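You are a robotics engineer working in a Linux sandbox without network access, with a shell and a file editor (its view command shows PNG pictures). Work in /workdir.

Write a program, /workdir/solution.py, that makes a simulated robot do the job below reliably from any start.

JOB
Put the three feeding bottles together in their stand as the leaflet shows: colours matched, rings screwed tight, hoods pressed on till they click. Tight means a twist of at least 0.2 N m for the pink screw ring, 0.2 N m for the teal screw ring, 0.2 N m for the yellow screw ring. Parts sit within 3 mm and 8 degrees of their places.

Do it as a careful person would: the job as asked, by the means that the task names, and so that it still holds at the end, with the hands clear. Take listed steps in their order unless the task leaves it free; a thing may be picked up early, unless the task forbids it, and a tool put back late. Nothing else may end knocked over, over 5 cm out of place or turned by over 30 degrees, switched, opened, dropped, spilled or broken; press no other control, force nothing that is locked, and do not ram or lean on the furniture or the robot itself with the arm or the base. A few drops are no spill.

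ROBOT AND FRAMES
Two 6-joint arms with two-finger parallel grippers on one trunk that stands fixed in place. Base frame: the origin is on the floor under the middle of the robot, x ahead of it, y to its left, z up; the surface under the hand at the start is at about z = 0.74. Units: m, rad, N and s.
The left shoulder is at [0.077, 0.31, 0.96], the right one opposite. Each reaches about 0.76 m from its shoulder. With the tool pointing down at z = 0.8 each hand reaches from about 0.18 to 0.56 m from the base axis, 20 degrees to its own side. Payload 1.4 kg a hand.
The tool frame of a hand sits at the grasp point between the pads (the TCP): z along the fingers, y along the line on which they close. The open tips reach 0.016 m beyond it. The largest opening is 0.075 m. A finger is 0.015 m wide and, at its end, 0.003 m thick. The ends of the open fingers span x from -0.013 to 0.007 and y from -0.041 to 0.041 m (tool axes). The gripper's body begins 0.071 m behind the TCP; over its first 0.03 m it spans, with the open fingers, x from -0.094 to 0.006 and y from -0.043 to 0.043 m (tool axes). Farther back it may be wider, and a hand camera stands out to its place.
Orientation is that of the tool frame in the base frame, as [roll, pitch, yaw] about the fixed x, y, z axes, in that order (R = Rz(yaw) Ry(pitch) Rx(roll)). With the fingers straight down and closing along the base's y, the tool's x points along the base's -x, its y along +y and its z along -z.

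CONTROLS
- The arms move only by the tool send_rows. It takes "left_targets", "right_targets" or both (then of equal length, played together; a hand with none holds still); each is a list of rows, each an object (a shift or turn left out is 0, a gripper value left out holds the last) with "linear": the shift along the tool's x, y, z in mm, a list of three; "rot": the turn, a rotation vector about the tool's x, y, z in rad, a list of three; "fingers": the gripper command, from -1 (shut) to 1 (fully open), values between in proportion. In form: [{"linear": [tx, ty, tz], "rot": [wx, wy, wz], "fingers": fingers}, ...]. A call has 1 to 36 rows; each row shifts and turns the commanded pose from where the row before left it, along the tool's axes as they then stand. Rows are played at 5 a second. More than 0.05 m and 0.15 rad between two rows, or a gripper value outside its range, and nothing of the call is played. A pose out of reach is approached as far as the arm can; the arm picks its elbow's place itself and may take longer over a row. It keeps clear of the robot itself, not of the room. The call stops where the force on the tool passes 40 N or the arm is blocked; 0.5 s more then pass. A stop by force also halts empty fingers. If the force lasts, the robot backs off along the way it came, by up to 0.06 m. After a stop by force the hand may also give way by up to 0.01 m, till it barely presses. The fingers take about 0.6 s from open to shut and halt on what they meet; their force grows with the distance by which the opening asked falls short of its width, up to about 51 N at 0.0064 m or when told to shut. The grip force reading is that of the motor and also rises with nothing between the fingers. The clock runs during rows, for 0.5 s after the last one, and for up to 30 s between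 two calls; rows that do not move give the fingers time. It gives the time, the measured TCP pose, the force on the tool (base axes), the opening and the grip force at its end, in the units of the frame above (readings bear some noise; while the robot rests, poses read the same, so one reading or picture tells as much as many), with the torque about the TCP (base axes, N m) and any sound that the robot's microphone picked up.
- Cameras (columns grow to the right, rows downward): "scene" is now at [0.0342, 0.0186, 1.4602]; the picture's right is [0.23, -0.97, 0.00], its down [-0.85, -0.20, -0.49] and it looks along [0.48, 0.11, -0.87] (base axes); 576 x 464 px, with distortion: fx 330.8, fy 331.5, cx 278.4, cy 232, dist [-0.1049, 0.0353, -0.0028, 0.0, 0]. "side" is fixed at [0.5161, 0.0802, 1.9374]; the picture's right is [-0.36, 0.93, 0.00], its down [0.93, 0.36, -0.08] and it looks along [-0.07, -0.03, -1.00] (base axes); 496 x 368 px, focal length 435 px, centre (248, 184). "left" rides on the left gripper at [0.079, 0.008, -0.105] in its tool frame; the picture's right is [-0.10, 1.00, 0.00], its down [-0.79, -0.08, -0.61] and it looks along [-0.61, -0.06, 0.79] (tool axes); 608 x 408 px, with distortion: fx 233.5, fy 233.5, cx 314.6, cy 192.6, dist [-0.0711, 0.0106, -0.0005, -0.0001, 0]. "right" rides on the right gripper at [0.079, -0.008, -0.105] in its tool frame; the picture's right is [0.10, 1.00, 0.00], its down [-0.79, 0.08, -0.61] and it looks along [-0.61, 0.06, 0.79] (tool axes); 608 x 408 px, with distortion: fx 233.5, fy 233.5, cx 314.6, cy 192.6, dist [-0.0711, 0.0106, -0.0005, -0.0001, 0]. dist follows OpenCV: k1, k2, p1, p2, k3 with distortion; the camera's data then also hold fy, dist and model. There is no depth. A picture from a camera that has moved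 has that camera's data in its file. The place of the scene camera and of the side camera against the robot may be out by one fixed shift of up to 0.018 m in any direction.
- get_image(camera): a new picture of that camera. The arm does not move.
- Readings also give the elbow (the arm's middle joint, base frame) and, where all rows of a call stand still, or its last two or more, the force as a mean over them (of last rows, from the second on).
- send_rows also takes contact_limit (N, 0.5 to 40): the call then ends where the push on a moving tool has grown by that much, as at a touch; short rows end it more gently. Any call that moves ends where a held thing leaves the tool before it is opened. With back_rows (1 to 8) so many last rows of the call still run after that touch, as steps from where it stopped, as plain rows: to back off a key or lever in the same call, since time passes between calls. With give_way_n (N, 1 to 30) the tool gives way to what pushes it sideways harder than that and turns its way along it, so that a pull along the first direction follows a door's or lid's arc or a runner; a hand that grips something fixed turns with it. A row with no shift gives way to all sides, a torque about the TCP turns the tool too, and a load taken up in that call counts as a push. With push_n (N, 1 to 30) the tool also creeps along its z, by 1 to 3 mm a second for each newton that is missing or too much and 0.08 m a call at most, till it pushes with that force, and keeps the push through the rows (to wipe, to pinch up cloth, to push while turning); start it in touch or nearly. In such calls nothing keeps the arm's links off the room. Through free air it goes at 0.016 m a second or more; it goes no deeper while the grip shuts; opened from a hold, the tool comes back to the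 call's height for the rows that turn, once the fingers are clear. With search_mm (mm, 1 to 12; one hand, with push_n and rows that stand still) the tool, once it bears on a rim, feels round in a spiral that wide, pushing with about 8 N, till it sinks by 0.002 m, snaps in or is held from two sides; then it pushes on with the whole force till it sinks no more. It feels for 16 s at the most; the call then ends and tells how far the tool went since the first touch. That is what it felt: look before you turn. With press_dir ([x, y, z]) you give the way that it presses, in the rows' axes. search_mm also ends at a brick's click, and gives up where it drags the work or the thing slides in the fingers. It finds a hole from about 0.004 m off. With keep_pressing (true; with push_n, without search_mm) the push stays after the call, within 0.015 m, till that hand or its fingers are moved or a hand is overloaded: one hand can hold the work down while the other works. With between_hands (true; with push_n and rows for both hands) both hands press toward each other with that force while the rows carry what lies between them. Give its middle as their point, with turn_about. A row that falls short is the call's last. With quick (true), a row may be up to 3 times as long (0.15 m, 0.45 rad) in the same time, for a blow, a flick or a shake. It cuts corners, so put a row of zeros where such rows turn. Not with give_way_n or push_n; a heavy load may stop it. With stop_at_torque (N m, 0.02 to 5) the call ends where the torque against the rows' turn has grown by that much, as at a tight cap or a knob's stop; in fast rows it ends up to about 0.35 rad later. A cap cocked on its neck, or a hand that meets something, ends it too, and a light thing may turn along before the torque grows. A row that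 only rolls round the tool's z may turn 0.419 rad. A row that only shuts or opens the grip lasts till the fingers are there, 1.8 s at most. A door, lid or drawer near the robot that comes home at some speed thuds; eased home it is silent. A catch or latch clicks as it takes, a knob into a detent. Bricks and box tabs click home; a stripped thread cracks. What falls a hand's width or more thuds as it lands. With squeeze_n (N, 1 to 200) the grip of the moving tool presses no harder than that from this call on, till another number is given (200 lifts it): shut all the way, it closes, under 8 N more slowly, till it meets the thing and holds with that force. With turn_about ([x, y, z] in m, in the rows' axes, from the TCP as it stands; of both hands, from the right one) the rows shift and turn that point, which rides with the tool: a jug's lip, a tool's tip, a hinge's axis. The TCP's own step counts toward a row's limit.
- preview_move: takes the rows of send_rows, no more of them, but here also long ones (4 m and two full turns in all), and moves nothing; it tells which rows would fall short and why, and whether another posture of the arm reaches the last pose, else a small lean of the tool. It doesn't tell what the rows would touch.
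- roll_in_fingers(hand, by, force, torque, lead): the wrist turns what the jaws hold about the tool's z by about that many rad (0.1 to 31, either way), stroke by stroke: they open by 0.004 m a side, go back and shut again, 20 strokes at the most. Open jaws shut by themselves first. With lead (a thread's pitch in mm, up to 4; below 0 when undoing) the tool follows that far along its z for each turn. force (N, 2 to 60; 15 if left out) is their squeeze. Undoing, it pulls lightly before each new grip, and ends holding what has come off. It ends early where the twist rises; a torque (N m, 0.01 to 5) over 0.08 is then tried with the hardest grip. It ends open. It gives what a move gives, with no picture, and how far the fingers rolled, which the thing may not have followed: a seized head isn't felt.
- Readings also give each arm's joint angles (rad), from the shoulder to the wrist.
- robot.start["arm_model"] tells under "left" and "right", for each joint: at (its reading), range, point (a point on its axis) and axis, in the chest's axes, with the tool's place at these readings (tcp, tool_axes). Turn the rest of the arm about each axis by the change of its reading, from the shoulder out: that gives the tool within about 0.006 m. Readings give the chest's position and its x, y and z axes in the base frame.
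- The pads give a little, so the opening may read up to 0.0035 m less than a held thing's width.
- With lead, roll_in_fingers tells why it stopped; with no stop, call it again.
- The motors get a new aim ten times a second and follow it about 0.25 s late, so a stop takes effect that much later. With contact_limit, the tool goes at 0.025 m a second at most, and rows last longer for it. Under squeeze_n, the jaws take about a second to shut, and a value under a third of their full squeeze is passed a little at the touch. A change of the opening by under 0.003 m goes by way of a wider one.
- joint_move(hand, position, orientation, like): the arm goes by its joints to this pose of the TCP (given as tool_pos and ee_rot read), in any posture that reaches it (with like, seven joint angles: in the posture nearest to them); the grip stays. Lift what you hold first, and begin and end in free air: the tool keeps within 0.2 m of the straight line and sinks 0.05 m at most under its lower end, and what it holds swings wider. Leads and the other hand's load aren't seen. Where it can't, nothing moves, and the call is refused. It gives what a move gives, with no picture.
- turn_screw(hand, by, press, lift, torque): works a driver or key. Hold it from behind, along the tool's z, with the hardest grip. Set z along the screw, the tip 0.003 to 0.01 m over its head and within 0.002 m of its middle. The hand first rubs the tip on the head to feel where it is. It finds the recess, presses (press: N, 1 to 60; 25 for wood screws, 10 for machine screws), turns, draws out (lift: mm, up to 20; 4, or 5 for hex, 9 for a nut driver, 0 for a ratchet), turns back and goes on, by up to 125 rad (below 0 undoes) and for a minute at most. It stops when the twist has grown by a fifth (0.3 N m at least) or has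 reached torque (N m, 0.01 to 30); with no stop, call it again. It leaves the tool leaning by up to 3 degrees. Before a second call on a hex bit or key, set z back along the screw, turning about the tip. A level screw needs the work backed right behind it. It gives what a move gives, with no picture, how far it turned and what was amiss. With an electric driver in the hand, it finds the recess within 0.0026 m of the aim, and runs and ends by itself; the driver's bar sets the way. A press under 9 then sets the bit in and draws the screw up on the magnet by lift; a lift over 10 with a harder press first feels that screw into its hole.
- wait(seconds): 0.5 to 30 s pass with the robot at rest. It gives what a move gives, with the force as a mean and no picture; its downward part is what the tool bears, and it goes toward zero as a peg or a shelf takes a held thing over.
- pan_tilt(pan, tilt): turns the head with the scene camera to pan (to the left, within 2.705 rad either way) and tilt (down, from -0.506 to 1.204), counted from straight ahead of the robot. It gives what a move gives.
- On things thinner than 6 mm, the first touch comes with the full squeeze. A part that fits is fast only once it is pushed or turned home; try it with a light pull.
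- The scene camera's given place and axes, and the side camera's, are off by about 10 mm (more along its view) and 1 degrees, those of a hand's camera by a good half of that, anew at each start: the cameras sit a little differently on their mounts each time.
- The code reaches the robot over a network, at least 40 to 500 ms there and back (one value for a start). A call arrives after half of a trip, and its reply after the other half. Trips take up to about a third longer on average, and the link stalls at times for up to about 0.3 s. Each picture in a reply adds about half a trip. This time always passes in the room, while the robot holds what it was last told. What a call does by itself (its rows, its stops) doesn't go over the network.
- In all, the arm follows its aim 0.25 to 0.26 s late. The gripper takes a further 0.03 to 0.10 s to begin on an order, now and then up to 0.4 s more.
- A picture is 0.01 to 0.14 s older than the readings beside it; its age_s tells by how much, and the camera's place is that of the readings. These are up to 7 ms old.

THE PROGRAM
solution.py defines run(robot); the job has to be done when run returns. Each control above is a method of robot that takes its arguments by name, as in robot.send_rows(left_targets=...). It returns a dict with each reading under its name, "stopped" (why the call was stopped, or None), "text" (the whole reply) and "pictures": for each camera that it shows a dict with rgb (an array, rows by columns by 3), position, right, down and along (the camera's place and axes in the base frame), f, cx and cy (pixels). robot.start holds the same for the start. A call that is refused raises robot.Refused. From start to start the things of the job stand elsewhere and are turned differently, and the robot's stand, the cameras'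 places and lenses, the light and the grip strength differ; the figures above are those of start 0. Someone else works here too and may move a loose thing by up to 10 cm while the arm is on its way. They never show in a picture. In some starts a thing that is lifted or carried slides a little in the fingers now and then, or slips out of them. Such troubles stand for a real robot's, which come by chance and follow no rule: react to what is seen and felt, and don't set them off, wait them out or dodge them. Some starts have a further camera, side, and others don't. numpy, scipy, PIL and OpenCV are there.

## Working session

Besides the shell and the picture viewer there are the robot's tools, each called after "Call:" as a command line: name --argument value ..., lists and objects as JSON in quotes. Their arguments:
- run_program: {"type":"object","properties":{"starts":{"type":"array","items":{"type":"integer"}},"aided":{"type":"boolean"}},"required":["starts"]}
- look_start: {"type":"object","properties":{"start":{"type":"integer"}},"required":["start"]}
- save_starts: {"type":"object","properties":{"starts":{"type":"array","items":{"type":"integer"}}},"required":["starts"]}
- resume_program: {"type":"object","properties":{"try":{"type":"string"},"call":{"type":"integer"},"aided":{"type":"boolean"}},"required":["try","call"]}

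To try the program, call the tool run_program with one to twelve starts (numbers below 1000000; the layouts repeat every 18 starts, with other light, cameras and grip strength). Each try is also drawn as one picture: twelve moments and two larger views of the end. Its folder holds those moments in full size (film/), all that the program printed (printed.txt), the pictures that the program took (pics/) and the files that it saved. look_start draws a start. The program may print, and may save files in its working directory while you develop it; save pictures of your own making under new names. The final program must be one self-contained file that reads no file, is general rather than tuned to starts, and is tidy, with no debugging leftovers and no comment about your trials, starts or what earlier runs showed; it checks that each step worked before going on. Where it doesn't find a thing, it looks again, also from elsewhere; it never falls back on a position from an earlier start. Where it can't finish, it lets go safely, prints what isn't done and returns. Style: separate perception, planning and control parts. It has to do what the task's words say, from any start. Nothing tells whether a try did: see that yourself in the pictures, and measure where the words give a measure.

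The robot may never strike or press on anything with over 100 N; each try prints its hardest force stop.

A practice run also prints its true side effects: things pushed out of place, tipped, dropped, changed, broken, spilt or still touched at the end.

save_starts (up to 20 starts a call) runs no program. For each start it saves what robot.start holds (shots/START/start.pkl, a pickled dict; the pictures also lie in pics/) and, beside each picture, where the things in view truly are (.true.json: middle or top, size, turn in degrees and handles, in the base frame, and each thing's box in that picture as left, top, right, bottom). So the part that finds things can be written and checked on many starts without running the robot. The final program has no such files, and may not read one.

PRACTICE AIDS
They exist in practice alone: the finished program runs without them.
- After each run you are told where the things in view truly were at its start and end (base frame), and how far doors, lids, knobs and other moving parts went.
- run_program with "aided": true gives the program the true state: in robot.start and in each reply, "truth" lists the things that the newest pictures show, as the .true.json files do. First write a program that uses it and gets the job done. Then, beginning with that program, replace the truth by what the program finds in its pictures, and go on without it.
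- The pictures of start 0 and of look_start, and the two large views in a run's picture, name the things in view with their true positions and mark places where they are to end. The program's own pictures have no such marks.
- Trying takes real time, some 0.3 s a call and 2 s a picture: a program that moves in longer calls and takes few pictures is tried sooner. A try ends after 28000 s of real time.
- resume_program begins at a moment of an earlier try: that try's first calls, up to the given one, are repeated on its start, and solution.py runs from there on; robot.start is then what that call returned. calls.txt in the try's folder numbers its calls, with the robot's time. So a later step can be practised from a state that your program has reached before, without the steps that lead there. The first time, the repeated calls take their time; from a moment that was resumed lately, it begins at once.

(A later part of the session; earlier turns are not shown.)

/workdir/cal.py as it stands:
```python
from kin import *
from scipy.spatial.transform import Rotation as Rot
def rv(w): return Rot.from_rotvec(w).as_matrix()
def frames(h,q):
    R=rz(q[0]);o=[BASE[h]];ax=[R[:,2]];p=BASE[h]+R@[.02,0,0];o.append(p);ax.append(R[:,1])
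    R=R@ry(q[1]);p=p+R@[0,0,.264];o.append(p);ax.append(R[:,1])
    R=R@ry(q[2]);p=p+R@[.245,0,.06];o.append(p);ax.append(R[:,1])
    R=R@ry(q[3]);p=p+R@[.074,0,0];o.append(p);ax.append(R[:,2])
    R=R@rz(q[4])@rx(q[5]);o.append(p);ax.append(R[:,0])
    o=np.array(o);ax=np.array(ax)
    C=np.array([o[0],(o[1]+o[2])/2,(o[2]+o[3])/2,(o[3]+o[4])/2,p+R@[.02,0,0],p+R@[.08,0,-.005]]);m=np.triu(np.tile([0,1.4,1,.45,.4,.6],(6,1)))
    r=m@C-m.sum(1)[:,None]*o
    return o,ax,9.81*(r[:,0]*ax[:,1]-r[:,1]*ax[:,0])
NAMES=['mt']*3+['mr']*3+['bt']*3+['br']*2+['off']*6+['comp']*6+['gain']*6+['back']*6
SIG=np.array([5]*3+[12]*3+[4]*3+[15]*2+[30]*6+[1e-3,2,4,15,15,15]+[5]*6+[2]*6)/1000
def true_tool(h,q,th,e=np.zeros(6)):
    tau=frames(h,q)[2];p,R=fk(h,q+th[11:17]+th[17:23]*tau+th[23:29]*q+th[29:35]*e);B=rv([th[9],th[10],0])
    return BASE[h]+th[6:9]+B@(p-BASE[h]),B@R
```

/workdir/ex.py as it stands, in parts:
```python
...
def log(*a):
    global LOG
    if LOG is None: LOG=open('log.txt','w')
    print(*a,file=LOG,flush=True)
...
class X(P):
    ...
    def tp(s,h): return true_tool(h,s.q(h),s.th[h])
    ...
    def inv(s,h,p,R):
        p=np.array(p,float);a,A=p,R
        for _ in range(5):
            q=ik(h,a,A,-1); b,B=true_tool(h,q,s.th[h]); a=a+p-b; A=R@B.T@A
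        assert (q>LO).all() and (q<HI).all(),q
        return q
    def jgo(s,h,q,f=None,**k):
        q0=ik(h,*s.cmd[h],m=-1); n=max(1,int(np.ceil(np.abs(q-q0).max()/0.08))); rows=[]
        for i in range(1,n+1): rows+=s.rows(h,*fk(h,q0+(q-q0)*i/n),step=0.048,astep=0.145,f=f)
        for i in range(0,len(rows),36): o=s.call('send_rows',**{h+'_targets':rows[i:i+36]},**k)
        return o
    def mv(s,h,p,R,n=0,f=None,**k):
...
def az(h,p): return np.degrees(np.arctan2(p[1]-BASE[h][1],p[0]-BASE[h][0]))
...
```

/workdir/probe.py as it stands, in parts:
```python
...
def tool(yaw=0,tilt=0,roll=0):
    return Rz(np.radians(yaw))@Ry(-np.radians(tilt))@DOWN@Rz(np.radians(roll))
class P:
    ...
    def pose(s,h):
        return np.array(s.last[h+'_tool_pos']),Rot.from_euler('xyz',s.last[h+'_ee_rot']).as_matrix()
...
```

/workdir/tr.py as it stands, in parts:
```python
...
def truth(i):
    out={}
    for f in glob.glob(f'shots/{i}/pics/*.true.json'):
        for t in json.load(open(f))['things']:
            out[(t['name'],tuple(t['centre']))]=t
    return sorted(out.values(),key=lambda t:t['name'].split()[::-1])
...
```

```bash
cd /workdir; cat probe.py ex.py tr.py; cat solution.py
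```

```text
import numpy as np, time, pickle
from scipy.spatial.transform import Rotation as Rot
DOWN=np.diag([-1.,1,-1])
def Rz(a): return Rot.from_euler('z',a).as_matrix()
def Ry(a): return Rot.from_euler('y',a).as_matrix()
def tool(yaw=0,tilt=0,roll=0):
    return Rz(np.radians(yaw))@Ry(-np.radians(tilt))@DOWN@Rz(np.radians(roll))
class P:
    def __init__(s,robot):
        s.r=robot; s.last=robot.start; s.log=[('start',{},robot.start)]
        s.cmd={h:s.pose(h) for h in('left','right')}
    def pose(s,h):
        return np.array(s.last[h+'_tool_pos']),Rot.from_euler('xyz',s.last[h+'_ee_rot']).as_matrix()
    def call(s,name,**k):
        t=time.time(); o=getattr(s.r,name)(**k)
        if 'left_tool_pos' in o: s.last=o
        s.log.append((name,k,o)); s.dt=time.time()-t
        return o
    def rows(s,h,p,R,step=0.03,astep=0.12,still=0,f=None):
        p0,R0=s.cmd[h]; p=np.array(p,float)
        w=Rot.from_matrix(R0.T@R).as_rotvec()
        n=max(1,int(np.ceil(max(np.linalg.norm(p-p0)/step,np.linalg.norm(w)/astep))))
        rows=[]
        for i in range(n):
            Ri=R0@Rot.from_rotvec(w*i/n).as_matrix()
            rows.append(dict(linear=(Ri.T@(p-p0)/n*1000).tolist(),rot=(w/n).tolist()))
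        if f is not None: rows[0]['fingers']=f
        rows+=[dict(linear=[0,0,0])]*still
        s.cmd[h]=(p,R)
        return rows
    def go(s,h,p,R=None,step=0.03,astep=0.12,still=0,f=None,**k):
        if R is None: R=s.cmd[h][1]
        rows=s.rows(h,p,R,step,astep,still,f)
        for i in range(0,len(rows),36):
            o=s.call('send_rows',**{h+'_targets':rows[i:i+36]},**k)
            if o['stopped']: break
        s.rep(h); return o
    def grip(s,h,f,**k):
        o=s.call('send_rows',**{h+'_targets':[dict(fingers=f),{'linear':[0,0,0]}]},**k); s.rep(h); return o
    def rep(s,h):
        o=s.last; p,R=s.pose(h); pc,Rc=s.cmd[h]
        print(len(s.log)-1,h[0],'t%.1f'%o['clock'],'rt%.1f'%s.dt,p,'err',np.round((p-pc)*1000,1),np.round(np.degrees(Rot.from_matrix(R@Rc.T).as_rotvec()),1),'F',o[h+'_force'],'T',o[h+'_wrist_torque'],'gap',o[h+'_finger_gap'],o[h+'_grip_force'],o['stopped'] or '')
    def pic(s,c):
        o=s.call('get_image',camera=c); return o
    def save(s):
        pickle.dump(s.log,open('log.pkl','wb'))
import sys; sys.path.insert(0,'/workdir')
from probe import *
from cal import *
TH=pickle.load(open('/workdir/th.pkl','rb'))
LOG=None
def log(*a):
    global LOG
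    if LOG is None: LOG=open('log.txt','w')
    print(*a,file=LOG,flush=True)
np.set_printoptions(suppress=True,linewidth=200)
class X(P):
    def __init__(s,robot,start):
        super().__init__(robot); s.th={h:TH[start,h] for h in BASE}
        s.up={h:np.array([4,14,2,9,8,3])/1000 for h in BASE}; s.dn={h:-np.array([4,9,15,5,8,12])/1000 for h in BASE}
    def call(s,name,**k):
        o=super().call(name,**k)
        if name!='get_image':
            ex={a:b for a,b in o.items() if a not in s.r.start and 'allow' not in a and 'mean' not in a and 'so far' not in a}
            if ex: log('   !',ex)
            for h in BASE:
                if 'commanded pose is now' in str(o.get('stopped (%s hand)'%h,'')): s.cmd[h]=s.pose(h)
        return o
    def q(s,h): return ik(h,*s.pose(h),m=-1)
    def tp(s,h): return true_tool(h,s.q(h),s.th[h])
    def rep(s,h):
        o=s.last; p,R=s.tp(h)
        log(len(s.log)-1,h[0],'t%.0f'%o['clock'],np.round(p*1000,1),'e',np.round((s.q(h)-ik(h,*s.cmd[h],m=-1))*1000).astype(int),'F',o[h+'_force'],'T',o[h+'_wrist_torque'],'gap',o[h+'_finger_gap'],o[h+'_grip_force'])
    def inv(s,h,p,R):
        p=np.array(p,float);a,A=p,R
        for _ in range(5):
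            q=ik(h,a,A,-1); b,B=true_tool(h,q,s.th[h]); a=a+p-b; A=R@B.T@A
        assert (q>LO).all() and (q<HI).all(),q
        return q
    def jgo(s,h,q,f=None,**k):
        q0=ik(h,*s.cmd[h],m=-1); n=max(1,int(np.ceil(np.abs(q-q0).max()/0.08))); rows=[]
        for i in range(1,n+1): rows+=s.rows(h,*fk(h,q0+(q-q0)*i/n),step=0.048,astep=0.145,f=f)
        for i in range(0,len(rows),36): o=s.call('send_rows',**{h+'_targets':rows[i:i+36]},**k)
        return o
    def mv(s,h,p,R,n=0,f=None,**k):
        q=s.inv(h,p,R);E=[]
        for it in range(n+1):
            q0=s.q(h);d=q-q0
            c=q+np.where(d>.0012,s.up[h],np.where(d<-.0012,s.dn[h],(s.up[h]+s.dn[h])/2))
            o=s.jgo(h,c,f,**k); q1=s.q(h)
            if o['stopped']: break
            if it and not k:
                s.up[h]=np.where(d>.0012,s.up[h]+.5*(q-q1),s.up[h]);s.dn[h]=np.where(d<-.0012,s.dn[h]+.5*(q-q1),s.dn[h])
            e=s.tp(h)[0]-p;E.append(np.round(e*1000,1).tolist())
            if np.abs(e).max()<.0007: break
        s.rep(h)
        if n: log('     ',E)
        return o
    def down(s,h,p,R,dz,step=.005,**k):
        n=int(round(dz/step))
        for i in range(1,n+1):
            o=s.mv(h,np.array(p)-[0,0,dz*i/n],R,**k)
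            if o['stopped']: break
    def tr(s,key,cam=None):
        o=s.pic(cam) if cam else s.last
        for t in o['truth']:
            if key in t['name'] and 'hood' not in t['name'] or key==t['name']:
                if key in('teat','straw') and t['centre'][1]<-.05: continue
                log('   T',t['name'],t['centre'],t['yaw'],t['tilt'])
def az(h,p): return np.degrees(np.arctan2(p[1]-BASE[h][1],p[0]-BASE[h][0]))
Z=np.array([0,0,1.])
import json,glob,pickle
def truth(i):
    out={}
    for f in glob.glob(f'shots/{i}/pics/*.true.json'):
        for t in json.load(open(f))['things']:
            out[(t['name'],tuple(t['centre']))]=t
    return sorted(out.values(),key=lambda t:t['name'].split()[::-1])
if __name__=='__main__':
  for i in range(18):
    T=truth(i)
    d=pickle.load(open(f'shots/{i}/start.pkl','rb'))
    print('==',i,len(T),d['left_tool_pos'],d['right_tool_pos'],d['chest position'],list(d['pictures']))
    if i<4:
      for t in T: print('  ',t['name'],t['centre'],t['size'],t['yaw'],t['tilt'],{k:v for k,v in t.items() if k not in('name','centre','size','yaw','tilt','box','foot_top_z')})
import sys; sys.path.insert(0,'/workdir')
from ex import *
def seq(s,h,qs,still=1):
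    rows=[]
    for q in qs: rows+=s.rows(h,*fk(h,q),step=.048,astep=.145)
    return s.call('send_rows',**{h+'_targets':rows+[dict(linear=[0,0,0])]*still})
def run(robot):
    s=X(robot,14);h='left';rng=np.random.default_rng(0)
    try:
        s.mv('right',[.25,-.3,1.0],tool())
        s.mv(h,[.45,.15,.95],tool(-20,20));q=s.q(h);c=q.copy()
        for sg,n,st in((1,10,.005),(-1,12,.005),(1,6,.012)):
            for i in range(n):
                c=c+sg*st*np.array([1,1,-1,1,1,1]);seq(s,h,[c],0);a=s.q(h)
                if i%3==2: s.call('wait',seconds=1.0)
                log(sg,np.round((a-c)*1000).astype(int),np.round((s.q(h)-a)*1000).astype(int))
        for k in range(5):
            p=np.array([.45,.15,.92])+rng.normal(0,.04,3)*[1,2,0];R=tool(az(h,p)+rng.uniform(-60,60),rng.uniform(10,30))
            q=ik(h,p,R);d=ik(h,p-.01*Z,R)-q;sg=np.where(np.abs(d)>.001,np.sign(d),1);band=np.array([10,26,22,18,18,18])/1000
            c=q+np.where(sg>0,s.up[h],s.dn[h]);s.mv(h,p+.02*Z,R);E=[]
            for it in range(3):
                b=c-sg*(band+.012);seq(s,h,[b,b,c],2);c=c+q-s.q(h);E.append(np.round((s.pose(h)[0]-p)*1000,1).tolist())
            log('ilc',np.round(d*1000),E);off=ik(h,*s.cmd[h])-s.q(h);E=[]
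            for i in range(1,6):
                seq(s,h,[ik(h,p-.005*i*Z,R)+off],2);E.append(np.round((s.pose(h)[0]-p+.005*i*Z)*1000,1).tolist())
            log('   down',E)
        s.mv(h,[.42,.1,.97],tool(0,0),1)
        s.mv('right',[.38,-.04,.99],tool(90,55),1);s.pic('right');s.pic(h)
        s.grip(h,0);s.pic(h);s.grip(h,-1);s.pic('right');s.pic(h);s.grip(h,1)
        s.mv('right',[.40,-.04,1.08],tool(90,55),1);s.pic('right')
        s.mv('right',[.40,-.06,1.2],tool(90,65),1);s.pic('right')
        s.mv(h,[.42,.14,.97],tool(-90,0),1);s.pic('right')
        s.mv('right',[.42,-.02,1.08],tool(90,55),1);s.pic('right')
    finally: s.save()
```

```bash
cd /workdir; cat off.py geo.py mont.py m3.py; ls runs/006_start14 runs/007_start14; cat runs/006_start14/solution.py 2>/dev/null | head -80
```

```text
import numpy as np, cv2, pickle
from scipy.spatial.transform import Rotation as Rot
from kin import *
from tr import truth
np.set_printoptions(precision=4,suppress=True,linewidth=170)
class Cam:
    def __init__(s,p):
        s.rgb=p['rgb']; s.t=np.array(p['position'],float)
        s.R=Rot.from_matrix(np.c_[p['right'],p['down'],p['along']]).as_matrix()
        s.K=np.array([[p['f'],0,p['cx']],[0,p.get('fy',p['f']),p['cy']],[0,0,1]]); s.d=np.array(p.get('dist',[0]*5),float)
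    def proj(s,P,R=None,t=None):
        c=(np.atleast_2d(P)-(s.t if t is None else t))@(s.R if R is None else R)
        return s.pc(c)
    def pc(s,c):
        z=np.maximum(c[:,2],1e-3);x=c[:,0]/z;y=c[:,1]/z;r=x*x+y*y;k=s.d
        g=1+k[0]*r+k[1]*r*r
        return np.c_[s.K[0,0]*(x*g+2*k[2]*x*y+k[3]*(r+2*x*x))+s.K[0,2],s.K[1,1]*(y*g+k[2]*(r+2*y*y)+2*k[3]*x*y)+s.K[1,2]]
    def ray(s,uv):
        n=cv2.undistortPointsIter(np.array(uv,float).reshape(-1,1,2),s.K,s.d,None,None,(3,30,1e-6))[:,0]
        return np.c_[n,np.ones(len(n))]@s.R.T
    def plane(s,uv,z):
        d=s.ray(uv); return s.t+d*((z-s.t[2])/d[:,2])[:,None]
def pics(run):
    L=pickle.load(open(f'runs/{run}/log.pkl','rb')); out=[]; last=L[0][2]
    for i,(n,k,o) in enumerate(L):
        if 'left_tool_pos' in o: last=o
        for c,p in o['pictures'].items():
            C=Cam(p);C.name=c;C.i=i;C.last=last;C.truth=o.get('truth')
            if c in BASE: C.q=canon(c,last[c+'_joint angles']);C.tp=np.array(last[c+'_tool_pos']);C.tR=Rot.from_euler('xyz',last[c+'_ee_rot']).as_matrix()
            out.append(C)
    return out
def ortho(C,z,x0=.15,x1=1.15,y0=-.6,y1=.85,res=.001):
    X,Y=np.meshgrid(np.arange(x1,x0,-res),np.arange(y1,y0,-res),indexing='ij')
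    uv=C.proj(np.c_[X.ravel(),Y.ravel(),np.full(X.size,z)]).reshape(*X.shape,2).astype('f')
    return cv2.remap(C.rgb,uv,None,cv2.INTER_CUBIC)
def grid(ims,cols,out='v/a.png'):
    H=max(i.shape[0] for i in ims);W=max(i.shape[1] for i in ims)
    g=np.zeros(((len(ims)+cols-1)//cols*H,cols*W,3),np.uint8)
    for k,i in enumerate(ims): g[k//cols*H:k//cols*H+i.shape[0],k%cols*W:k%cols*W+i.shape[1]]=i
    cv2.imwrite(out,g[...,::-1])
from off import *
def lathe(profile,at=(0,0,0),n=40):
    pr=np.array(profile,float)/1000;a=np.linspace(0,2*pi,n,endpoint=False)
    return np.stack([np.outer(pr[:,0],np.cos(a)),np.outer(pr[:,0],np.sin(a)),np.outer(pr[:,1],np.ones(n))],-1)+np.array(at)/1000
def tube(path,r,n=12):
    p=np.array([(x,0,z) for x,z in path])/1000;t=np.gradient(p,axis=0);t/=np.linalg.norm(t,axis=1)[:,None]
    a=np.linspace(0,2*pi,n,endpoint=False);y=np.array([0,1.,0])
    g=p[:,None]+r/1000*(np.cos(a)[:,None]*np.cross(y,t)[:,None]+np.sin(a)[:,None]*y)
    return np.concatenate([p[:1,None]+0*g[:1],g,p[-1:,None]+0*g[:1]])
def slab(L,W,H,r):
    o=np.array([[sx*(L/2-r)+r*cos(a),sy*(W/2-r)+r*sin(a)] for k,(sx,sy) in enumerate([(1,1),(-1,1),(-1,-1),(1,-1)]) for a in np.linspace(k*pi/2,(k+1)*pi/2,5)])
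    return np.array([np.c_[o*s,np.full(len(o),z)] for s,z in((0,0),(1,0),(1,H),(0,H))])/1000
class Shape:
    def __init__(s,*grids,step=.004):
        Q=[];E=[]
        for g in grids:
            h=np.roll(g,-1,1);q=np.stack([g[:-1],h[:-1],h[1:],g[1:]],2)
            n=np.cross(q[:,:,2]-q[:,:,0],q[:,:,3]-q[:,:,1]);n/=np.linalg.norm(n,axis=2)[...,None]+1e-15
            Q.append(np.concatenate([q,n[:,:,None]],2).reshape(-1,5,3))
            E.append(np.stack([g[1:-1],h[1:-1],n[:-1],n[1:]],2).reshape(-1,4,3))
            E.append(np.stack([g[:-1],g[1:],n,np.roll(n,1,1)],2).reshape(-1,4,3))
        Q=np.concatenate(Q);E=np.concatenate(E);E=E[(E[:,2]*E[:,3]).sum(1)<.9999]
        s.quads,s.fn=Q[:,:4],Q[:,4]
        k=np.maximum(1,np.round(np.linalg.norm(E[:,1]-E[:,0],axis=1)/step)).astype(int)
        t=np.concatenate([(np.arange(m)+.5)/m for m in k]);E=np.repeat(E,k,0)
        s.d=(E[:,1]-E[:,0]);s.p=E[:,0]+t[:,None]*s.d;s.d/=np.repeat(k,k)[:,None];s.n1,s.n2=E[:,2],E[:,3]
    def rim(s,eye):
        v=eye-s.p;m=(v*s.n1).sum(1)*(v*s.n2).sum(1)<0
        return s.p[m],s.d[m],(s.n1+s.n2)[m]
    def mask(s,c,R,t):
        eye=R.T@(c.t-t);q=s.quads[((eye-s.quads[:,0])*s.fn).sum(1)>0]
        P=(q.reshape(-1,3)@R.T+t-c.t)@c.R;ok=((P[:,2]>.02)&(np.hypot(P[:,0],P[:,1])<2.6*P[:,2])).reshape(-1,4).all(1)
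        u=np.round(c.pc(P).reshape(-1,4,2)[ok]*16).astype(np.int32);m=np.zeros(c.rgb.shape[:2],np.uint8)
        for a in u: cv2.fillConvexPoly(m,a,1,8,4)
        return m
PROF=dict(
 bottle=[(0,0),(26,0),(28,3),(28,98),(26,102),(20.5,103),(20.5,124),(0,124)],
 straw=[(0,0),(3.3,0),(3.3,60),(8,60),(15,65),(18,70),(21,70),(21,72),(12.5,72),(12.5,82),(0,82)],
 teat=[(0,0),(21,0),(21,2),(16.5,2),(16.5,12),(14,20),(8,26),(4.5,29),(6.2,34),(5.5,38),(3.5,40),(0,40)],
 ring=[(22,0),(28.5,0),(28.5,13),(25,14),(25,20),(17.5,20),(17.5,17),(22,17),(22,0),(28.5,0)],
 hood=[(0,0),(28,0),(28,10),(26,28),(21,42),(12,50),(0,52)])
H=[(27,52),(42,51),(51,43),(53,26),(50,12),(43,3)]
SH={k:Shape(lathe(v)) for k,v in PROF.items()}
SH['collar']=Shape(lathe([(22,49),(28,49),(28,55),(22,55),(22,49),(28,49)]),tube(H,4),tube([(-x,z) for x,z in H],4))
SH['stand']=Shape(slab(370,85,28,12),step=.01)
def disc(r): return Shape(lathe([(0,0),(r,0),(r,.1),(0,.1)],n=24))
SH['dot']=disc(7.5)
def outline(c,shape,R,t,mask):
    p,d,n=shape.rim(R.T@(c.t-t));p=p@R.T+t;d=d@R.T;n=n@R.T
    pc=(p-c.t)@c.R;ok=(pc[:,2]>.02)&(np.hypot(pc[:,0],pc[:,1])<2*pc[:,2]);p,d,n=p[ok],d[ok],n[ok]
    u=c.proj(p);T=c.proj(p+d*.1)-u;L=np.linalg.norm(T,axis=1)+1e-9;N=np.c_[T[:,1],-T[:,0]]/L[:,None]
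    N*=np.sign(((c.proj(p+n*1e-3)-u)*N).sum(1))[:,None]
    h,w=mask.shape;ok=(u[:,0]>5)&(u[:,0]<w-6)&(u[:,1]>5)&(u[:,1]<h-6)
    ok[ok]=at(mask,(u+1.6*N)[ok])==0
    return p[ok],u[ok],N[ok],L[ok]*10
def at(m,u):
    i=np.round(u).astype(int);return m[np.clip(i[...,1],0,m.shape[0]-1),np.clip(i[...,0],0,m.shape[1]-1)]
def tpose(t):
    k=t['name'].split()[-1];R=rz(np.radians(t['yaw']));return k,R,np.array(t['centre'])-[0,0,t['size'][2]/2]
import cv2,sys,numpy as np
# usage: mont.py out cols scale [crop=x0,y0,x1,y1] [rot] files...
a=sys.argv[1:]; out,cols,sc=a[0],int(a[1]),float(a[2]); a=a[3:]
crop=None; rot=False
if a[0].startswith('crop='): crop=list(map(int,a[0][5:].split(','))); a=a[1:]
if a[0]=='rot': rot=True; a=a[1:]
ims=[]
for f in a:
    im=cv2.imread(f)
    if crop: im=im[crop[1]:crop[3],crop[0]:crop[2]]
    if rot: im=im[::-1,::-1]
    im=cv2.resize(im,None,fx=sc,fy=sc,interpolation=cv2.INTER_CUBIC if sc>1 else cv2.INTER_AREA)
    cv2.putText(im,f.split('/')[-1][:-4],(3,12),0,0.45,(255,255,255),1); ims.append(im)
H=max(i.shape[0] for i in ims);W=max(i.shape[1] for i in ims)
R=(len(ims)+cols-1)//cols
g=np.zeros((R*H,cols*W,3),np.uint8)
for k,i in enumerate(ims): g[k//cols*H:k//cols*H+i.shape[0],k%cols*W:k%cols*W+i.shape[1]]=i
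cv2.imwrite(out,g)
from geo import *
import sys
from scipy.optimize import least_squares
def objs(s):
    O=[]
    for t in truth(s):
        if t['tilt']>0: continue
        k,R,p=tpose(t);O.append((k,R,p))
        if k=='stand':
            for w in(-.125,0,.125):
                for e in(-.0375,.0375): O.append(('dot',R,p+R@[w+e,-.0275,.028]))
    return O
def gmask(H):
    g=np.array([c.rgb.astype('f').max(2)/c.rgb[340:,250:380].mean() for c in H]);m=(np.percentile(g,70,axis=0)<1.75).astype(np.uint8);m[:140]=0
    return cv2.dilate(cv2.morphologyEx(m,cv2.MORPH_CLOSE,np.ones((25,25))),np.ones((13,13)))
def contours(c,O,gm):
    M=[SH[k].mask(c,R,p) for k,R,p in O];out=[]
    for i,(k,R,p) in enumerate(O):
        P,u,N,L=outline(c,SH[k],R,p,M[i]);ok=at(gm,u)==0
        for j,(k2,_,p2) in enumerate(O):
            if j!=i and k2 not in('stand','dot'): ok&=at(M[j],u)==0
        out.append((P[ok],u[ok],N[ok],np.full(ok.sum(),i)))
    return [np.concatenate(a) for a in zip(*out)]
def edges(F,u,N,w):
    s=np.arange(-w-1,w+1.01,.5);pr=cv2.remap(F,(u[:,None]+s[None,:,None]*N[:,None]).astype('f'),None,cv2.INTER_CUBIC,borderMode=cv2.BORDER_REPLICATE)
    g=np.linalg.norm(pr[:,2:]-pr[:,:-2],axis=2);s=s[1:-1];i=np.clip(g.argmax(1),1,len(s)-2);r=np.arange(len(u))
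    a,b,d=g[r,i-1],g[r,i],g[r,i+1];ok=(b>=a)&(b>=d)&(b>2)
    return s[i]+.25*(a-d)/np.minimum(a-2*b+d,-1e-6),ok
def fit(c,O,gm):
    c.R0,c.t0=c.R.copy(),c.t.copy()
    F=cv2.GaussianBlur(cv2.cvtColor(c.rgb.astype('f')/255,cv2.COLOR_RGB2Lab),(0,0),.7);c.F=F
    P,u,N,I=contours(c,O,gm)
    if len(P)<150: return False
    G=cv2.GaussianBlur(F*np.float32([.5,1,1]),(0,0),1.5);gx=cv2.Sobel(G,-1,1,0);gy=cv2.Sobel(G,-1,0,1)
    best=(-1,);g=np.radians(np.arange(-5.6,5.7,.8));k=max(1,len(P)//250);pc=(P[::k]-c.t)@c.R;n=N[::k]
    W=np.array(np.meshgrid(g,g,g)).reshape(3,-1).T;RR=Rot.from_rotvec(W).as_matrix()
    uu=c.pc((pc@RR).reshape(-1,3)).reshape(len(W),-1,2)
    sc=np.minimum(np.linalg.norm(at(gx,uu)*n[:,:1]+at(gy,uu)*n[:,1:],axis=2),50).sum(1);c.R=c.R@RR[sc.argmax()]
    for w in(7,5,3,2,2):
        P,u,N,I=contours(c,O,gm);d,ok=edges(F,u,N,w);P,u,N,d,I=P[ok],u[ok],N[ok],d[ok],I[ok]
        f=lambda x:np.r_[((c.proj(P,c.R@Rot.from_rotvec(x[3:]).as_matrix(),c.t+x[:3])-u)*N).sum(1)-d,(c.t+x[:3]-c.t0)/.02]
        s=least_squares(f,np.zeros(6),loss='cauchy',f_scale=w/4,x_scale=.001);c.R=c.R@Rot.from_rotvec(s.x[3:]).as_matrix();c.t=c.t+s.x[:3]
    c.obs=(P,u+d[:,None]*N,N,I);c.res=s.fun[:-3];c.cov=np.linalg.inv(s.jac.T@s.jac)
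    return True
if __name__=='__main__':
  for run,s in(('004_start14',14),('004_start0',0)):
    A=pics(run);O=objs(s);ims=[];good=[]
    for h in BASE:
        Hh=[c for c in A if c.name==h];gm=gmask(Hh)
        for c in Hh:
            if not fit(c,O,gm): continue
            good.append(c)
            im=cv2.resize(c.rgb,None,fx=1.5,fy=1.5)
            for p in c.proj(c.obs[0]): cv2.circle(im,tuple(np.round((p+.5)*1.5-.5).astype(int).tolist()),0,(255,0,0))
            ims.append(im);del c.F
    print(np.round([np.median(np.abs(c.res)) for c in good],2))
    pickle.dump(good,open(f'fit{s}.pkl','wb'))
    if s==14: grid(ims[1::9],2)
runs/006_start14:
calls.txt
film
film.png
log.pkl
log.txt
pics
printed.txt
solution.py

runs/007_start14:
calls.txt
film
film.png
log.pkl
log.txt
pics
printed.txt
solution.py
import sys; sys.path.insert(0,'/workdir')
from ex import *
def run(robot):
    s=X(robot,14);h='left'
    try:
        s.mv('right',[.25,-.3,1.0],tool())
        b=np.array([.522,.39,.744+.088]);R=tool(az(h,b),15)
        s.mv(h,b+.09*Z,R,2);s.pic(h);s.mv(h,b+.045*Z,R);s.mv(h,b,R,3);s.pic(h);s.grip(h,-1,squeeze_n=20);s.tr('teal f',h)
        s.mv(h,b+.05*Z,R);s.mv(h,b+.1*Z,R);s.tr('teal f',h)
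        w=np.array([.461,.125,.768+.088]);R=tool(az(h,w),15)
        s.mv(h,w+.07*Z,R);s.mv(h,w+.01*Z,R,4);s.tr('teal f',h)
        s.down(h,w+.01*Z,R,.04);s.tr('teal f',h);s.tr('stand')
        for i in range(3):
            s.go(h,s.cmd[h][0],Rz(-.2)@s.cmd[h][1],astep=.05);s.tr('teal f')
        s.tr('stand');s.grip(h,1);s.mv(h,w+.03*Z,R);s.mv(h,w+.09*Z,R);s.tr('teal f',h)
        c=np.array([.325,.181,.792]);R=tool(-43,10)
        s.mv(h,c+.15*Z,R);s.mv(h,c+.04*Z,R,2);s.pic(h);s.mv(h,c,R,3);s.pic(h);s.grip(h,-1,squeeze_n=15);s.tr('teal h',h)
        s.mv(h,c+.08*Z,R);s.mv(h,c+.16*Z,R);s.tr('teal h',h)
        R=tool(-90,10);w[2]=.88
        s.mv(h,w+.07*Z,R);s.mv(h,w+.035*Z,R,1);s.pic(h);s.mv(h,w,R,4);s.tr('teal h',h)
        s.down(h,w,R,.035);s.tr('teal h',h);s.grip(h,1);s.mv(h,w+.02*Z,R);s.mv(h,w+.07*Z,R);s.tr('teal',h)
    finally: s.save()
```

View /workdir/runs/006_start14/film.png

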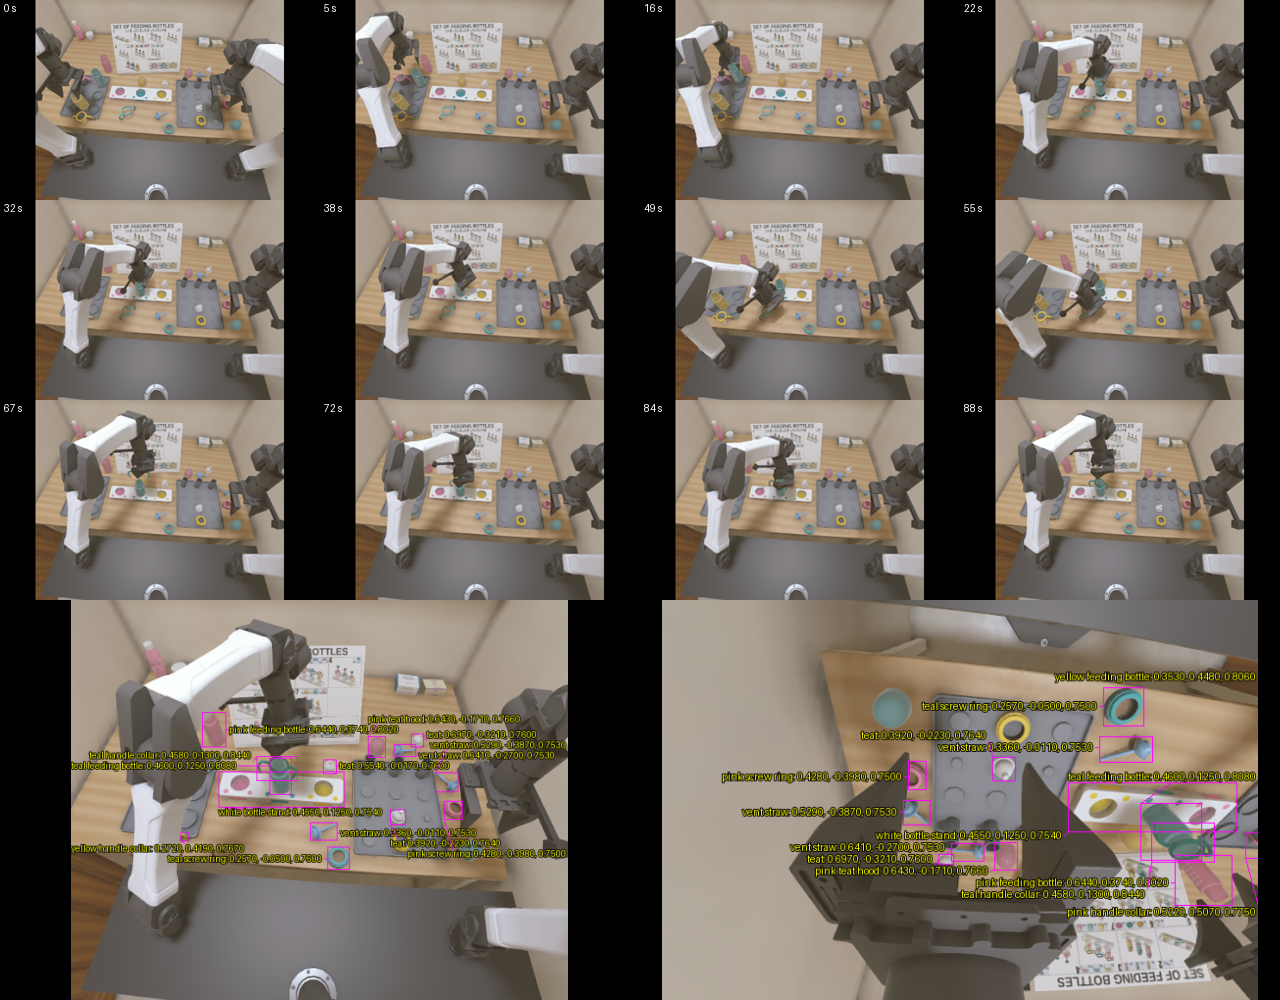

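```bash
cd /workdir; ls runs/006_start14/pics v; cat runs/006_start14/log.txt | cut -c1-190 | tail -50; python3 -c "
from tr import *
for t in truth(14): print(t['name'],t['centre'],t['size'],t['yaw'],t['tilt'])"
```

```text
runs/006_start14/pics:
000_left.json
000_left.png
000_right.json
000_right.png
000_scene.json
000_scene.png
000_side.json
000_side.png
006_left.json
006_left.png
012_left.json
012_left.png
014_left.json
014_left.png
018_left.json
018_left.png
024_left.json
024_left.png
035_left.json
035_left.png
044_left.json
044_left.png
050_left.json
050_left.png
056_left.json
056_left.png
058_left.json
058_left.png
062_left.json
062_left.png
067_left.json
067_left.png
073_left.json
073_left.png
082_left.json
082_left.png
087_left.json
087_left.png

v:
a.png
g0.png
g1.png
22 l t26 [460.9 124.1 856.3] e [  3  -8 -12  13  -3  -6] F [1.3, 0.3, 0.4] T [-0.01, 0.02, 0.02] gap 0.0546 16.6
23 l t27 [459.9 125.7 852.4] e [  2  -2  -7  16 -11  -1] F [0.6, -0.1, 0.3] T [0.03, 0.05, 0.01] gap 0.0546 16.3
24 l t28 [458.5 124.9 847.1] e [  3 -16  -3  15 -11  -8] F [-2.0, 1.3, -0.2] T [0.03, -0.04, -0.02] gap 0.0546 16.4
25 l t29 [459.7 126.3 840.9] e [  3 -13  -3  12 -11  -8] F [-0.2, 0.3, 0.3] T [0.03, 0.03, 0.03] gap 0.0546 16.8
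26 l t30 [458.8 124.9 836.3] e [  3 -12  -6  16 -10  -8] F [0.8, -1.1, -0.3] T [0.0, 0.06, -0.01] gap 0.0546 16.6
27 l t31 [459.2 126.2 833.8] e [  2 -19  -6  20 -10  -7] F [0.5, -0.6, 4.0] T [0.06, 0.01, 0.02] gap 0.0546 16.7
28 l t32 [458.8 125.1 833.5] e [  3 -25 -15  36 -10   1] F [-0.6, 0.3, 4.6] T [0.06, 0.01, 0.01] gap 0.0546 16.4
   T teal feeding bottle [0.46, 0.125, 0.808] -124.0 0
   T white bottle stand [0.455, 0.125, 0.754] -90.0 0
30 l t35 [459.  125.6 833.3] e [  2 -26 -12  33   3 -21] F [-1.0, 0.6, 4.3] T [0.04, 0.01, 0.05] gap 0.0546 16.6
   T teal feeding bottle [0.46, 0.126, 0.808] -134.0 0
31 l t36 [459.  125.8 833.1] e [  0 -31  -3  23   9 -19] F [-1.4, 1.4, 4.0] T [0.06, 0.0, 0.07] gap 0.0546 16.7
   T teal feeding bottle [0.46, 0.125, 0.808] -146.0 0
32 l t38 [459.6 125.5 833.4] e [ -3 -27 -10  28  14 -19] F [-0.9, 0.6, 4.7] T [0.06, 0.0, 0.12] gap 0.0546 16.7
   T teal feeding bottle [0.46, 0.125, 0.808] -158.0 0
   T white bottle stand [0.455, 0.125, 0.754] -90.0 0
33 l t40 [459.8 126.  834.5] e [ -2 -29 -11  31  15 -16] F [0.2, 0.0, -0.1] T [-0.04, 0.01, -0.02] gap 0.0745 0.2
34 l t43 [460.5 125.5 883.5] e [ 1 21  6 -1 -7  7] F [0.6, -0.3, -0.4] T [-0.03, -0.01, -0.02] gap 0.0745 0.1
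35 l t44 [459.8 126.4 944.3] e [  3   8  23 -12  -2  -8] F [-0.9, 1.3, -3.3] T [0.03, -0.02, 0.03] gap 0.0745 0.0
   T teal feeding bottle [0.46, 0.125, 0.808] -158.0 0
37 l t47 [327.4 179.8 943.2] e [  5  18 -15   6   7 -11] F [1.7, 0.2, 1.2] T [0.01, 0.02, 0.0] gap 0.0745 0.1
40 l t51 [326.  180.4 832.2] e [-2 13 -8  3  3 -9] F [0.7, -0.1, -0.9] T [-0.02, 0.02, 0.02] gap 0.0745 0.1
      [[1.4, -0.7, 0.1], [0.9, -0.4, 0.4], [1.0, -0.6, 0.2]]
45 l t56 [323.3 182.3 792. ] e [-5 14  5 -3 -1 -9] F [0.2, 0.1, -0.8] T [-0.03, -0.03, 0.06] gap 0.0745 0.0
      [[-1.6, 0.1, -0.8], [-0.0, 0.8, -0.2], [0.2, -1.3, -0.5], [-1.7, 1.3, -0.0]]
47 l t59 [324.  183.2 793.8] e [-1  8  3  2 -2 -4] F [0.8, 0.0, -0.1] T [0.02, 0.02, 0.03] gap 0.0555 10.8
   T teal handle collar [0.325, 0.181, 0.767] -43.0 0
49 l t62 [326.8 180.8 875.8] e [ 1 11  1  6  8  2] F [-0.4, 1.3, -0.8] T [0.01, -0.02, -0.02] gap 0.0555 10.9
50 l t64 [325.6 181.9 953.4] e [-1 13 10 -3  3  3] F [-1.5, 0.1, -2.1] T [0.01, 0.0, -0.01] gap 0.0555 10.9
   T teal handle collar [0.328, 0.179, 0.928] -43.0 1
52 l t67 [462.2 124.  950.2] e [  3  -4  -2   1   6 -11] F [-2.7, 1.3, -1.0] T [0.01, 0.04, 0.0] gap 0.0555 10.0
54 l t70 [459.5 125.4 914.7] e [  0  14  -5   7   0 -11] F [2.2, -0.8, 0.3] T [0.0, 0.03, 0.01] gap 0.0555 10.7
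      [[-1.4, 0.2, -0.1], [-1.5, 0.4, -0.3]]
59 l t74 [461.6 125.1 880.4] e [ 1 14  5  3  1 -3] F [0.2, -0.3, -0.8] T [0.01, 0.0, -0.01] gap 0.0555 10.7
      [[-0.3, -0.2, 2.0], [-1.4, 1.5, -1.6], [-0.8, 0.1, -1.0], [0.6, 0.1, 0.4]]
   T teal handle collar [0.461, 0.123, 0.854] -90.0 1
61 l t76 [461.3 124.  876.2] e [  1 -13  -8   5  -2  -4] F [0.6, 0.7, 4.1] T [0.03, 0.13, -0.02] gap 0.0555 10.4
62 l t77 [461.9 125.6 874.7] e [ -2 -17 -16  16   1 -10] F [-1.7, 0.5, 3.1] T [0.02, 0.07, 0.01] gap 0.0555 11.0
63 l t78 [461.5 123.5 874. ] e [  1 -21 -27  29   2  -3] F [-0.3, 0.2, 4.5] T [0.02, 0.13, -0.01] gap 0.0556 11.3
64 l t79 [462.3 125.1 872.3] e [ -2 -27 -31  36   1 -11] F [-0.1, -0.7, 5.7] T [-0.01, 0.14, -0.04] gap 0.0556 11.6
65 l t80 [460.2 124.2 865.6] e [  2 -25 -28  38   1  -3] F [-0.6, 0.5, 4.3] T [-0.05, 0.06, -0.04] gap 0.0558 11.9
66 l t81 [460.4 126.2 864.6] e [ -1 -30 -35  53   0  -9] F [-1.1, -0.8, 6.2] T [-0.02, 0.12, -0.01] gap 0.0558 12.2
67 l t82 [459.9 125.1 861.6] e [  3 -35 -35  55  -3  -4] F [-0.4, -0.2, 6.6] T [0.01, 0.11, 0.05] gap 0.0556 11.2
   T teal handle collar [0.458, 0.13, 0.844] -90.0 16
69 l t84 [459.4 125.1 862.5] e [  2 -38 -34  57  -3  -4] F [-0.2, -0.3, 1.0] T [0.02, 0.0, 0.02] gap 0.075 0.0
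70 l t86 [461.5 125.7 898.3] e [-2 18 15 -6  1 -7] F [-0.7, 0.7, -1.3] T [0.0, 0.01, -0.02] gap 0.075 0.0
71 l t87 [462.7 124.  954.8] e [-1 11  0  1  1  1] F [-0.9, 0.1, -1.0] T [-0.05, 0.0, 0.05] gap 0.075 0.0
   T teal feeding bottle [0.46, 0.125, 0.808] -157.0 0
   T teal handle collar [0.458, 0.13, 0.844] -90.0 16
   T teal screw ring [0.257, -0.05, 0.75] 91.0 0
pink feeding bottle [0.644, 0.374, 0.802] [0.056, 0.056, 0.124] 0.0 0
teal feeding bottle [0.522, 0.39, 0.806] [0.056, 0.056, 0.124] -90.0 0
yellow feeding bottle [0.353, 0.448, 0.806] [0.056, 0.056, 0.124] 101.0 0
pink handle collar [0.522, 0.507, 0.775] [0.114, 0.056, 0.056] -90.0 0
teal handle collar [0.325, 0.181, 0.767] [0.114, 0.056, 0.056] -43.0 0
yellow handle collar [0.272, 0.419, 0.767] [0.114, 0.056, 0.056] 95.0 0
pink teat hood [0.643, -0.171, 0.766] [0.056, 0.056, 0.052] 26.0 0
pink screw ring [0.428, -0.398, 0.75] [0.057, 0.057, 0.02] -156.0 0
teal screw ring [0.257, -0.05, 0.75] [0.057, 0.057, 0.02] 91.0 0
white bottle stand [0.455, 0.125, 0.754] [0.37, 0.085, 0.028] -90.0 0
vent straw [0.336, -0.011, 0.753] [0.042, 0.042, 0.082] -149.0 76
vent straw [0.641, -0.27, 0.753] [0.042, 0.042, 0.082] -147.0 76
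vent straw [0.529, -0.387, 0.753] [0.042, 0.042, 0.082] -61.0 76
teat [0.554, -0.017, 0.76] [0.042, 0.042, 0.04] 16.0 0
teat [0.392, -0.223, 0.764] [0.042, 0.042, 0.04] -90.0 0
teat [0.697, -0.321, 0.76] [0.042, 0.042, 0.04] -131.0 0
```

```bash
cd /workdir; sed -n '1,3p;52,64p' runs/006_start14/calls.txt | cut -c1-150; python3 -c "
import pickle
L=pickle.load(open('runs/006_start14/log.pkl','rb'))
for i in range(52,63): print(i,L[i][0],L[i][2].get('clock'))
print(L[59][2]['text'][:1500])
"; python3 mont.py v/a.png 2 1.0 runs/006_start14/pics/0{58,67,73,82}_left.png
```

```text
1 1.6 s send_rows
2 4.2 s send_rows
3 5.2 s send_rows
52 66.9 s send_rows
53 68.5 s send_rows
54 69.6 s send_rows
55 69.9 s get_image
56 71.2 s send_rows
57 72.2 s send_rows
58 73.2 s send_rows
59 74.2 s send_rows
60 74.5 s get_image
61 75.6 s send_rows
62 76.7 s send_rows
63 77.7 s send_rows
64 78.7 s send_rows
52 send_rows 66.9
53 send_rows 68.5
54 send_rows 69.6
55 get_image None
56 send_rows 71.2
57 send_rows 72.2
58 send_rows 73.2
59 send_rows 74.2
60 get_image None
61 send_rows 75.6
62 send_rows 76.7
clock: 74.2
left_tool_pos: [0.4603, 0.1201, 0.8845]
left_ee_rot: [3.108, 0.204, 1.585]
left_force: [0.2, -0.3, -0.8]
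left_wrist_torque: [0.01, 0.0, -0.01]
left_finger_gap: 0.0555
left_grip_force: 10.7
left_joint angles: [0.447, 0.651, 0.0, 1.319, 1.049, 1.403, -1.096]
left_elbow: [0.222, 0.2219, 1.1701]
right_tool_pos: [0.2495, -0.3035, 1.0002]
right_ee_rot: [-3.131, 0.024, -3.114]
right_force: [0.1, 0.0, -0.4]
right_wrist_torque: [0.06, -0.02, -0.04]
right_finger_gap: 0.075
right_grip_force: 0.1
right_joint angles: [-0.003, -0.166, 0.0, 1.894, 1.389, 1.58, -0.03]
right_elbow: [0.0359, -0.2999, 1.2199]
left joints allow a turn about the tool's z of: [0.873, -3.316]
chest position: [0.0002, 0.0001, 0.9599]
chest axes: [[1.0, 0.0, 0.0], [0.0, 1.0, 0.0], [0.0, 0.0, 1.0]]
head pan, tilt: [0.07, 1.056]
```

View /workdir/v/a.png

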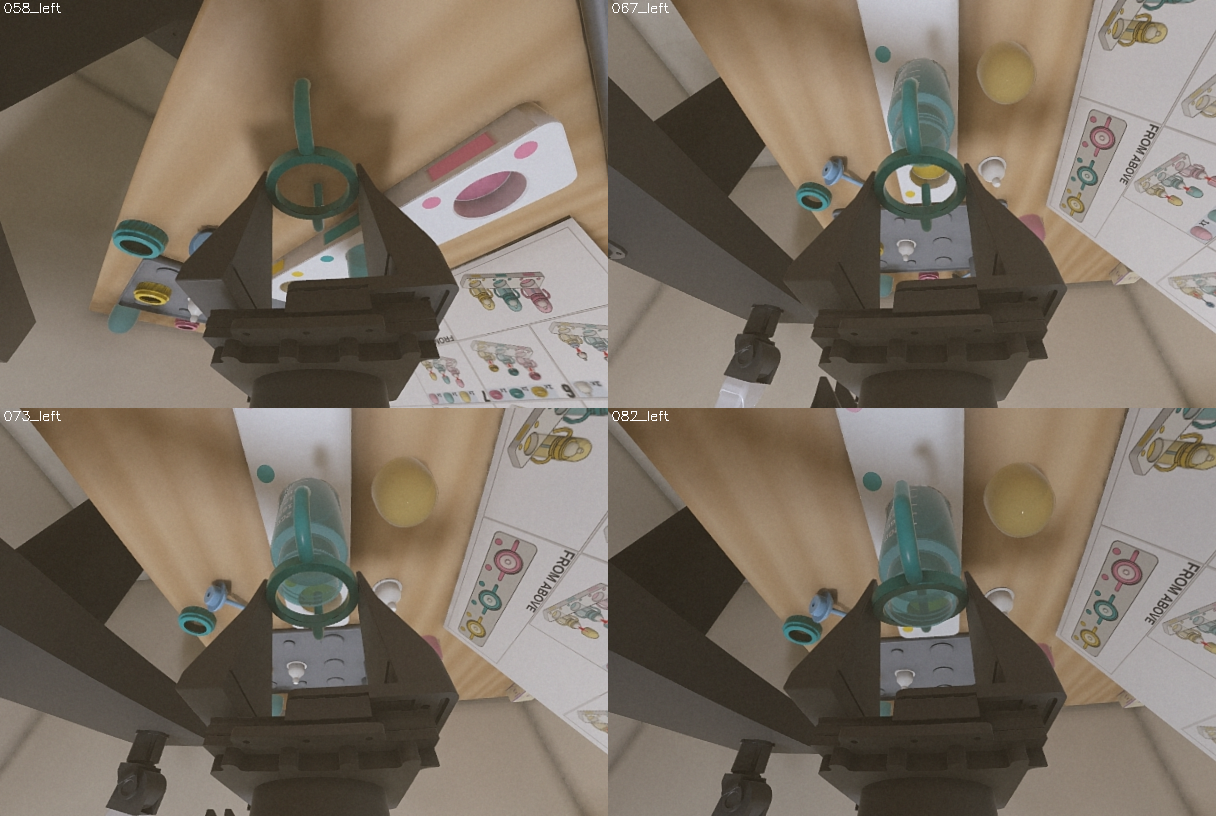

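```bash
cd /workdir; cat >> ex.py <<'EOF'
import glob
class Y(X):
    def __init__(s,robot,start,res=None):
        s.cmds=[None]
        super().__init__(robot,start); s.base=0
        if res:
            d=glob.glob('/workdir/runs/%s*'%res[0])[0]; s.base=res[1]
            try: b,C=pickle.load(open(d+'/cmds.pkl','rb')); s.cmd=dict(C[res[1]-b])
            except FileNotFoundError:
                L=pickle.load(open(d+'/log.pkl','rb'));s.last=L[0][2];s.cmd={h:s.pose(h) for h in BASE};s.last=robot.start
                for n,k,o in L[1:res[1]+1]:
                    for h in BASE:
                        for r in k.get(h+'_targets',[]):
                            p,R=s.cmd[h];s.cmd[h]=(p+R@np.array(r.get('linear',[0,0,0]))/1000,R@rv(r.get('rot',[0,0,0])))
    def call(s,name,**k):
        o=super().call(name,**k); s.cmds.append(dict(s.cmd)); return o
    def save(s):
        super().save(); pickle.dump((s.base,s.cmds),open('cmds.pkl','wb'))
    def rep(s,h):
        o=s.last; p,R=s.tp(h)
        log(len(s.log)-1+s.base,h[0],'t%.0f'%o['clock'],np.round(p*1000,1),'e',np.round((s.q(h)-ik(h,*s.cmd[h],m=-1))*1000).astype(int),'F',o[h+'_force'],'T',o[h+'_wrist_torque'],'gap',o[h+'_finger_gap'],o[h+'_grip_force'])
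    def seq(s,h,qs,still=0,**k):
        rows=[]
        for q in qs: rows+=s.rows(h,*fk(h,q),step=.048,astep=.145)
        rows+=[dict(linear=[0,0,0])]*still
        for i in range(0,len(rows),36): o=s.call('send_rows',**{h+'_targets':rows[i:i+36]},**k)
        return o
    def path(s,h,poses,**k):
        q0=s.q(h);qs=[]
        for p,R in poses:
            q=s.inv(h,p,R);d=np.clip((q-q0)/.0007,-1,1);q0=q
            qs.append(q+(s.up[h]+s.dn[h])/2+d*(s.up[h]-s.dn[h])/2)
        o=s.seq(h,qs,**k);s.rep(h);return o
    def tru(s,name,near=None):
        T=[t for t in s.last['truth'] if name in t['name']]
        if near is not None: T=sorted(T,key=lambda t:np.linalg.norm(np.array(t['centre'])-near))[:1]
        for t in T: log('   T',t['name'],t['centre'],t['yaw'],t['tilt'],{k:v for k,v in t.items() if k not in('name','centre','size','yaw','tilt','foot_top_z')} or '')
        return T
EOF
cat > solution.py <<'EOF'
import sys; sys.path.insert(0,'/workdir')
from ex import *
def run(robot):
    s=Y(robot,14,('006',59));h='left';rng=np.random.default_rng(0)
    try:
        f=np.array([4.5,14,11,8,7.5,6])/1000;bias=np.array([0,0,-5,2,0,-2])/1000
        R=tool(-90,10);s.mv(h,[.46,.125,.97],R)
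        for name,amps,per in(('a',np.linspace(2,.7,12),1),('b',np.linspace(1.6,.6,10),2),('c',np.linspace(3,1,24),1)):
            for k in range(3):
                p=np.array([.45,.125,.97])+rng.normal(0,.03,3)*[1,2,0];R=tool(az(h,p)+rng.uniform(-60,60),rng.uniform(10,30))
                q=ik(h,p,R);s.jgo(h,q);c=q+bias;E=[];J=[]
                for it in range(4):
                    s.seq(h,[c+(-1)**i*a*f*[1,1,-1,1,1,1] for i,a in enumerate(amps) for _ in range(per)]+[c])
                    J.append(np.round((s.q(h)-c)*1000).astype(int).tolist());c=c+(q-s.q(h))*(1 if it==0 else .6);E.append(np.round((s.pose(h)[0]-p)*1000,1).tolist())
                log(name,E);log('    ',J)
    finally: s.save()
EOF
```

```text
(no output)
```

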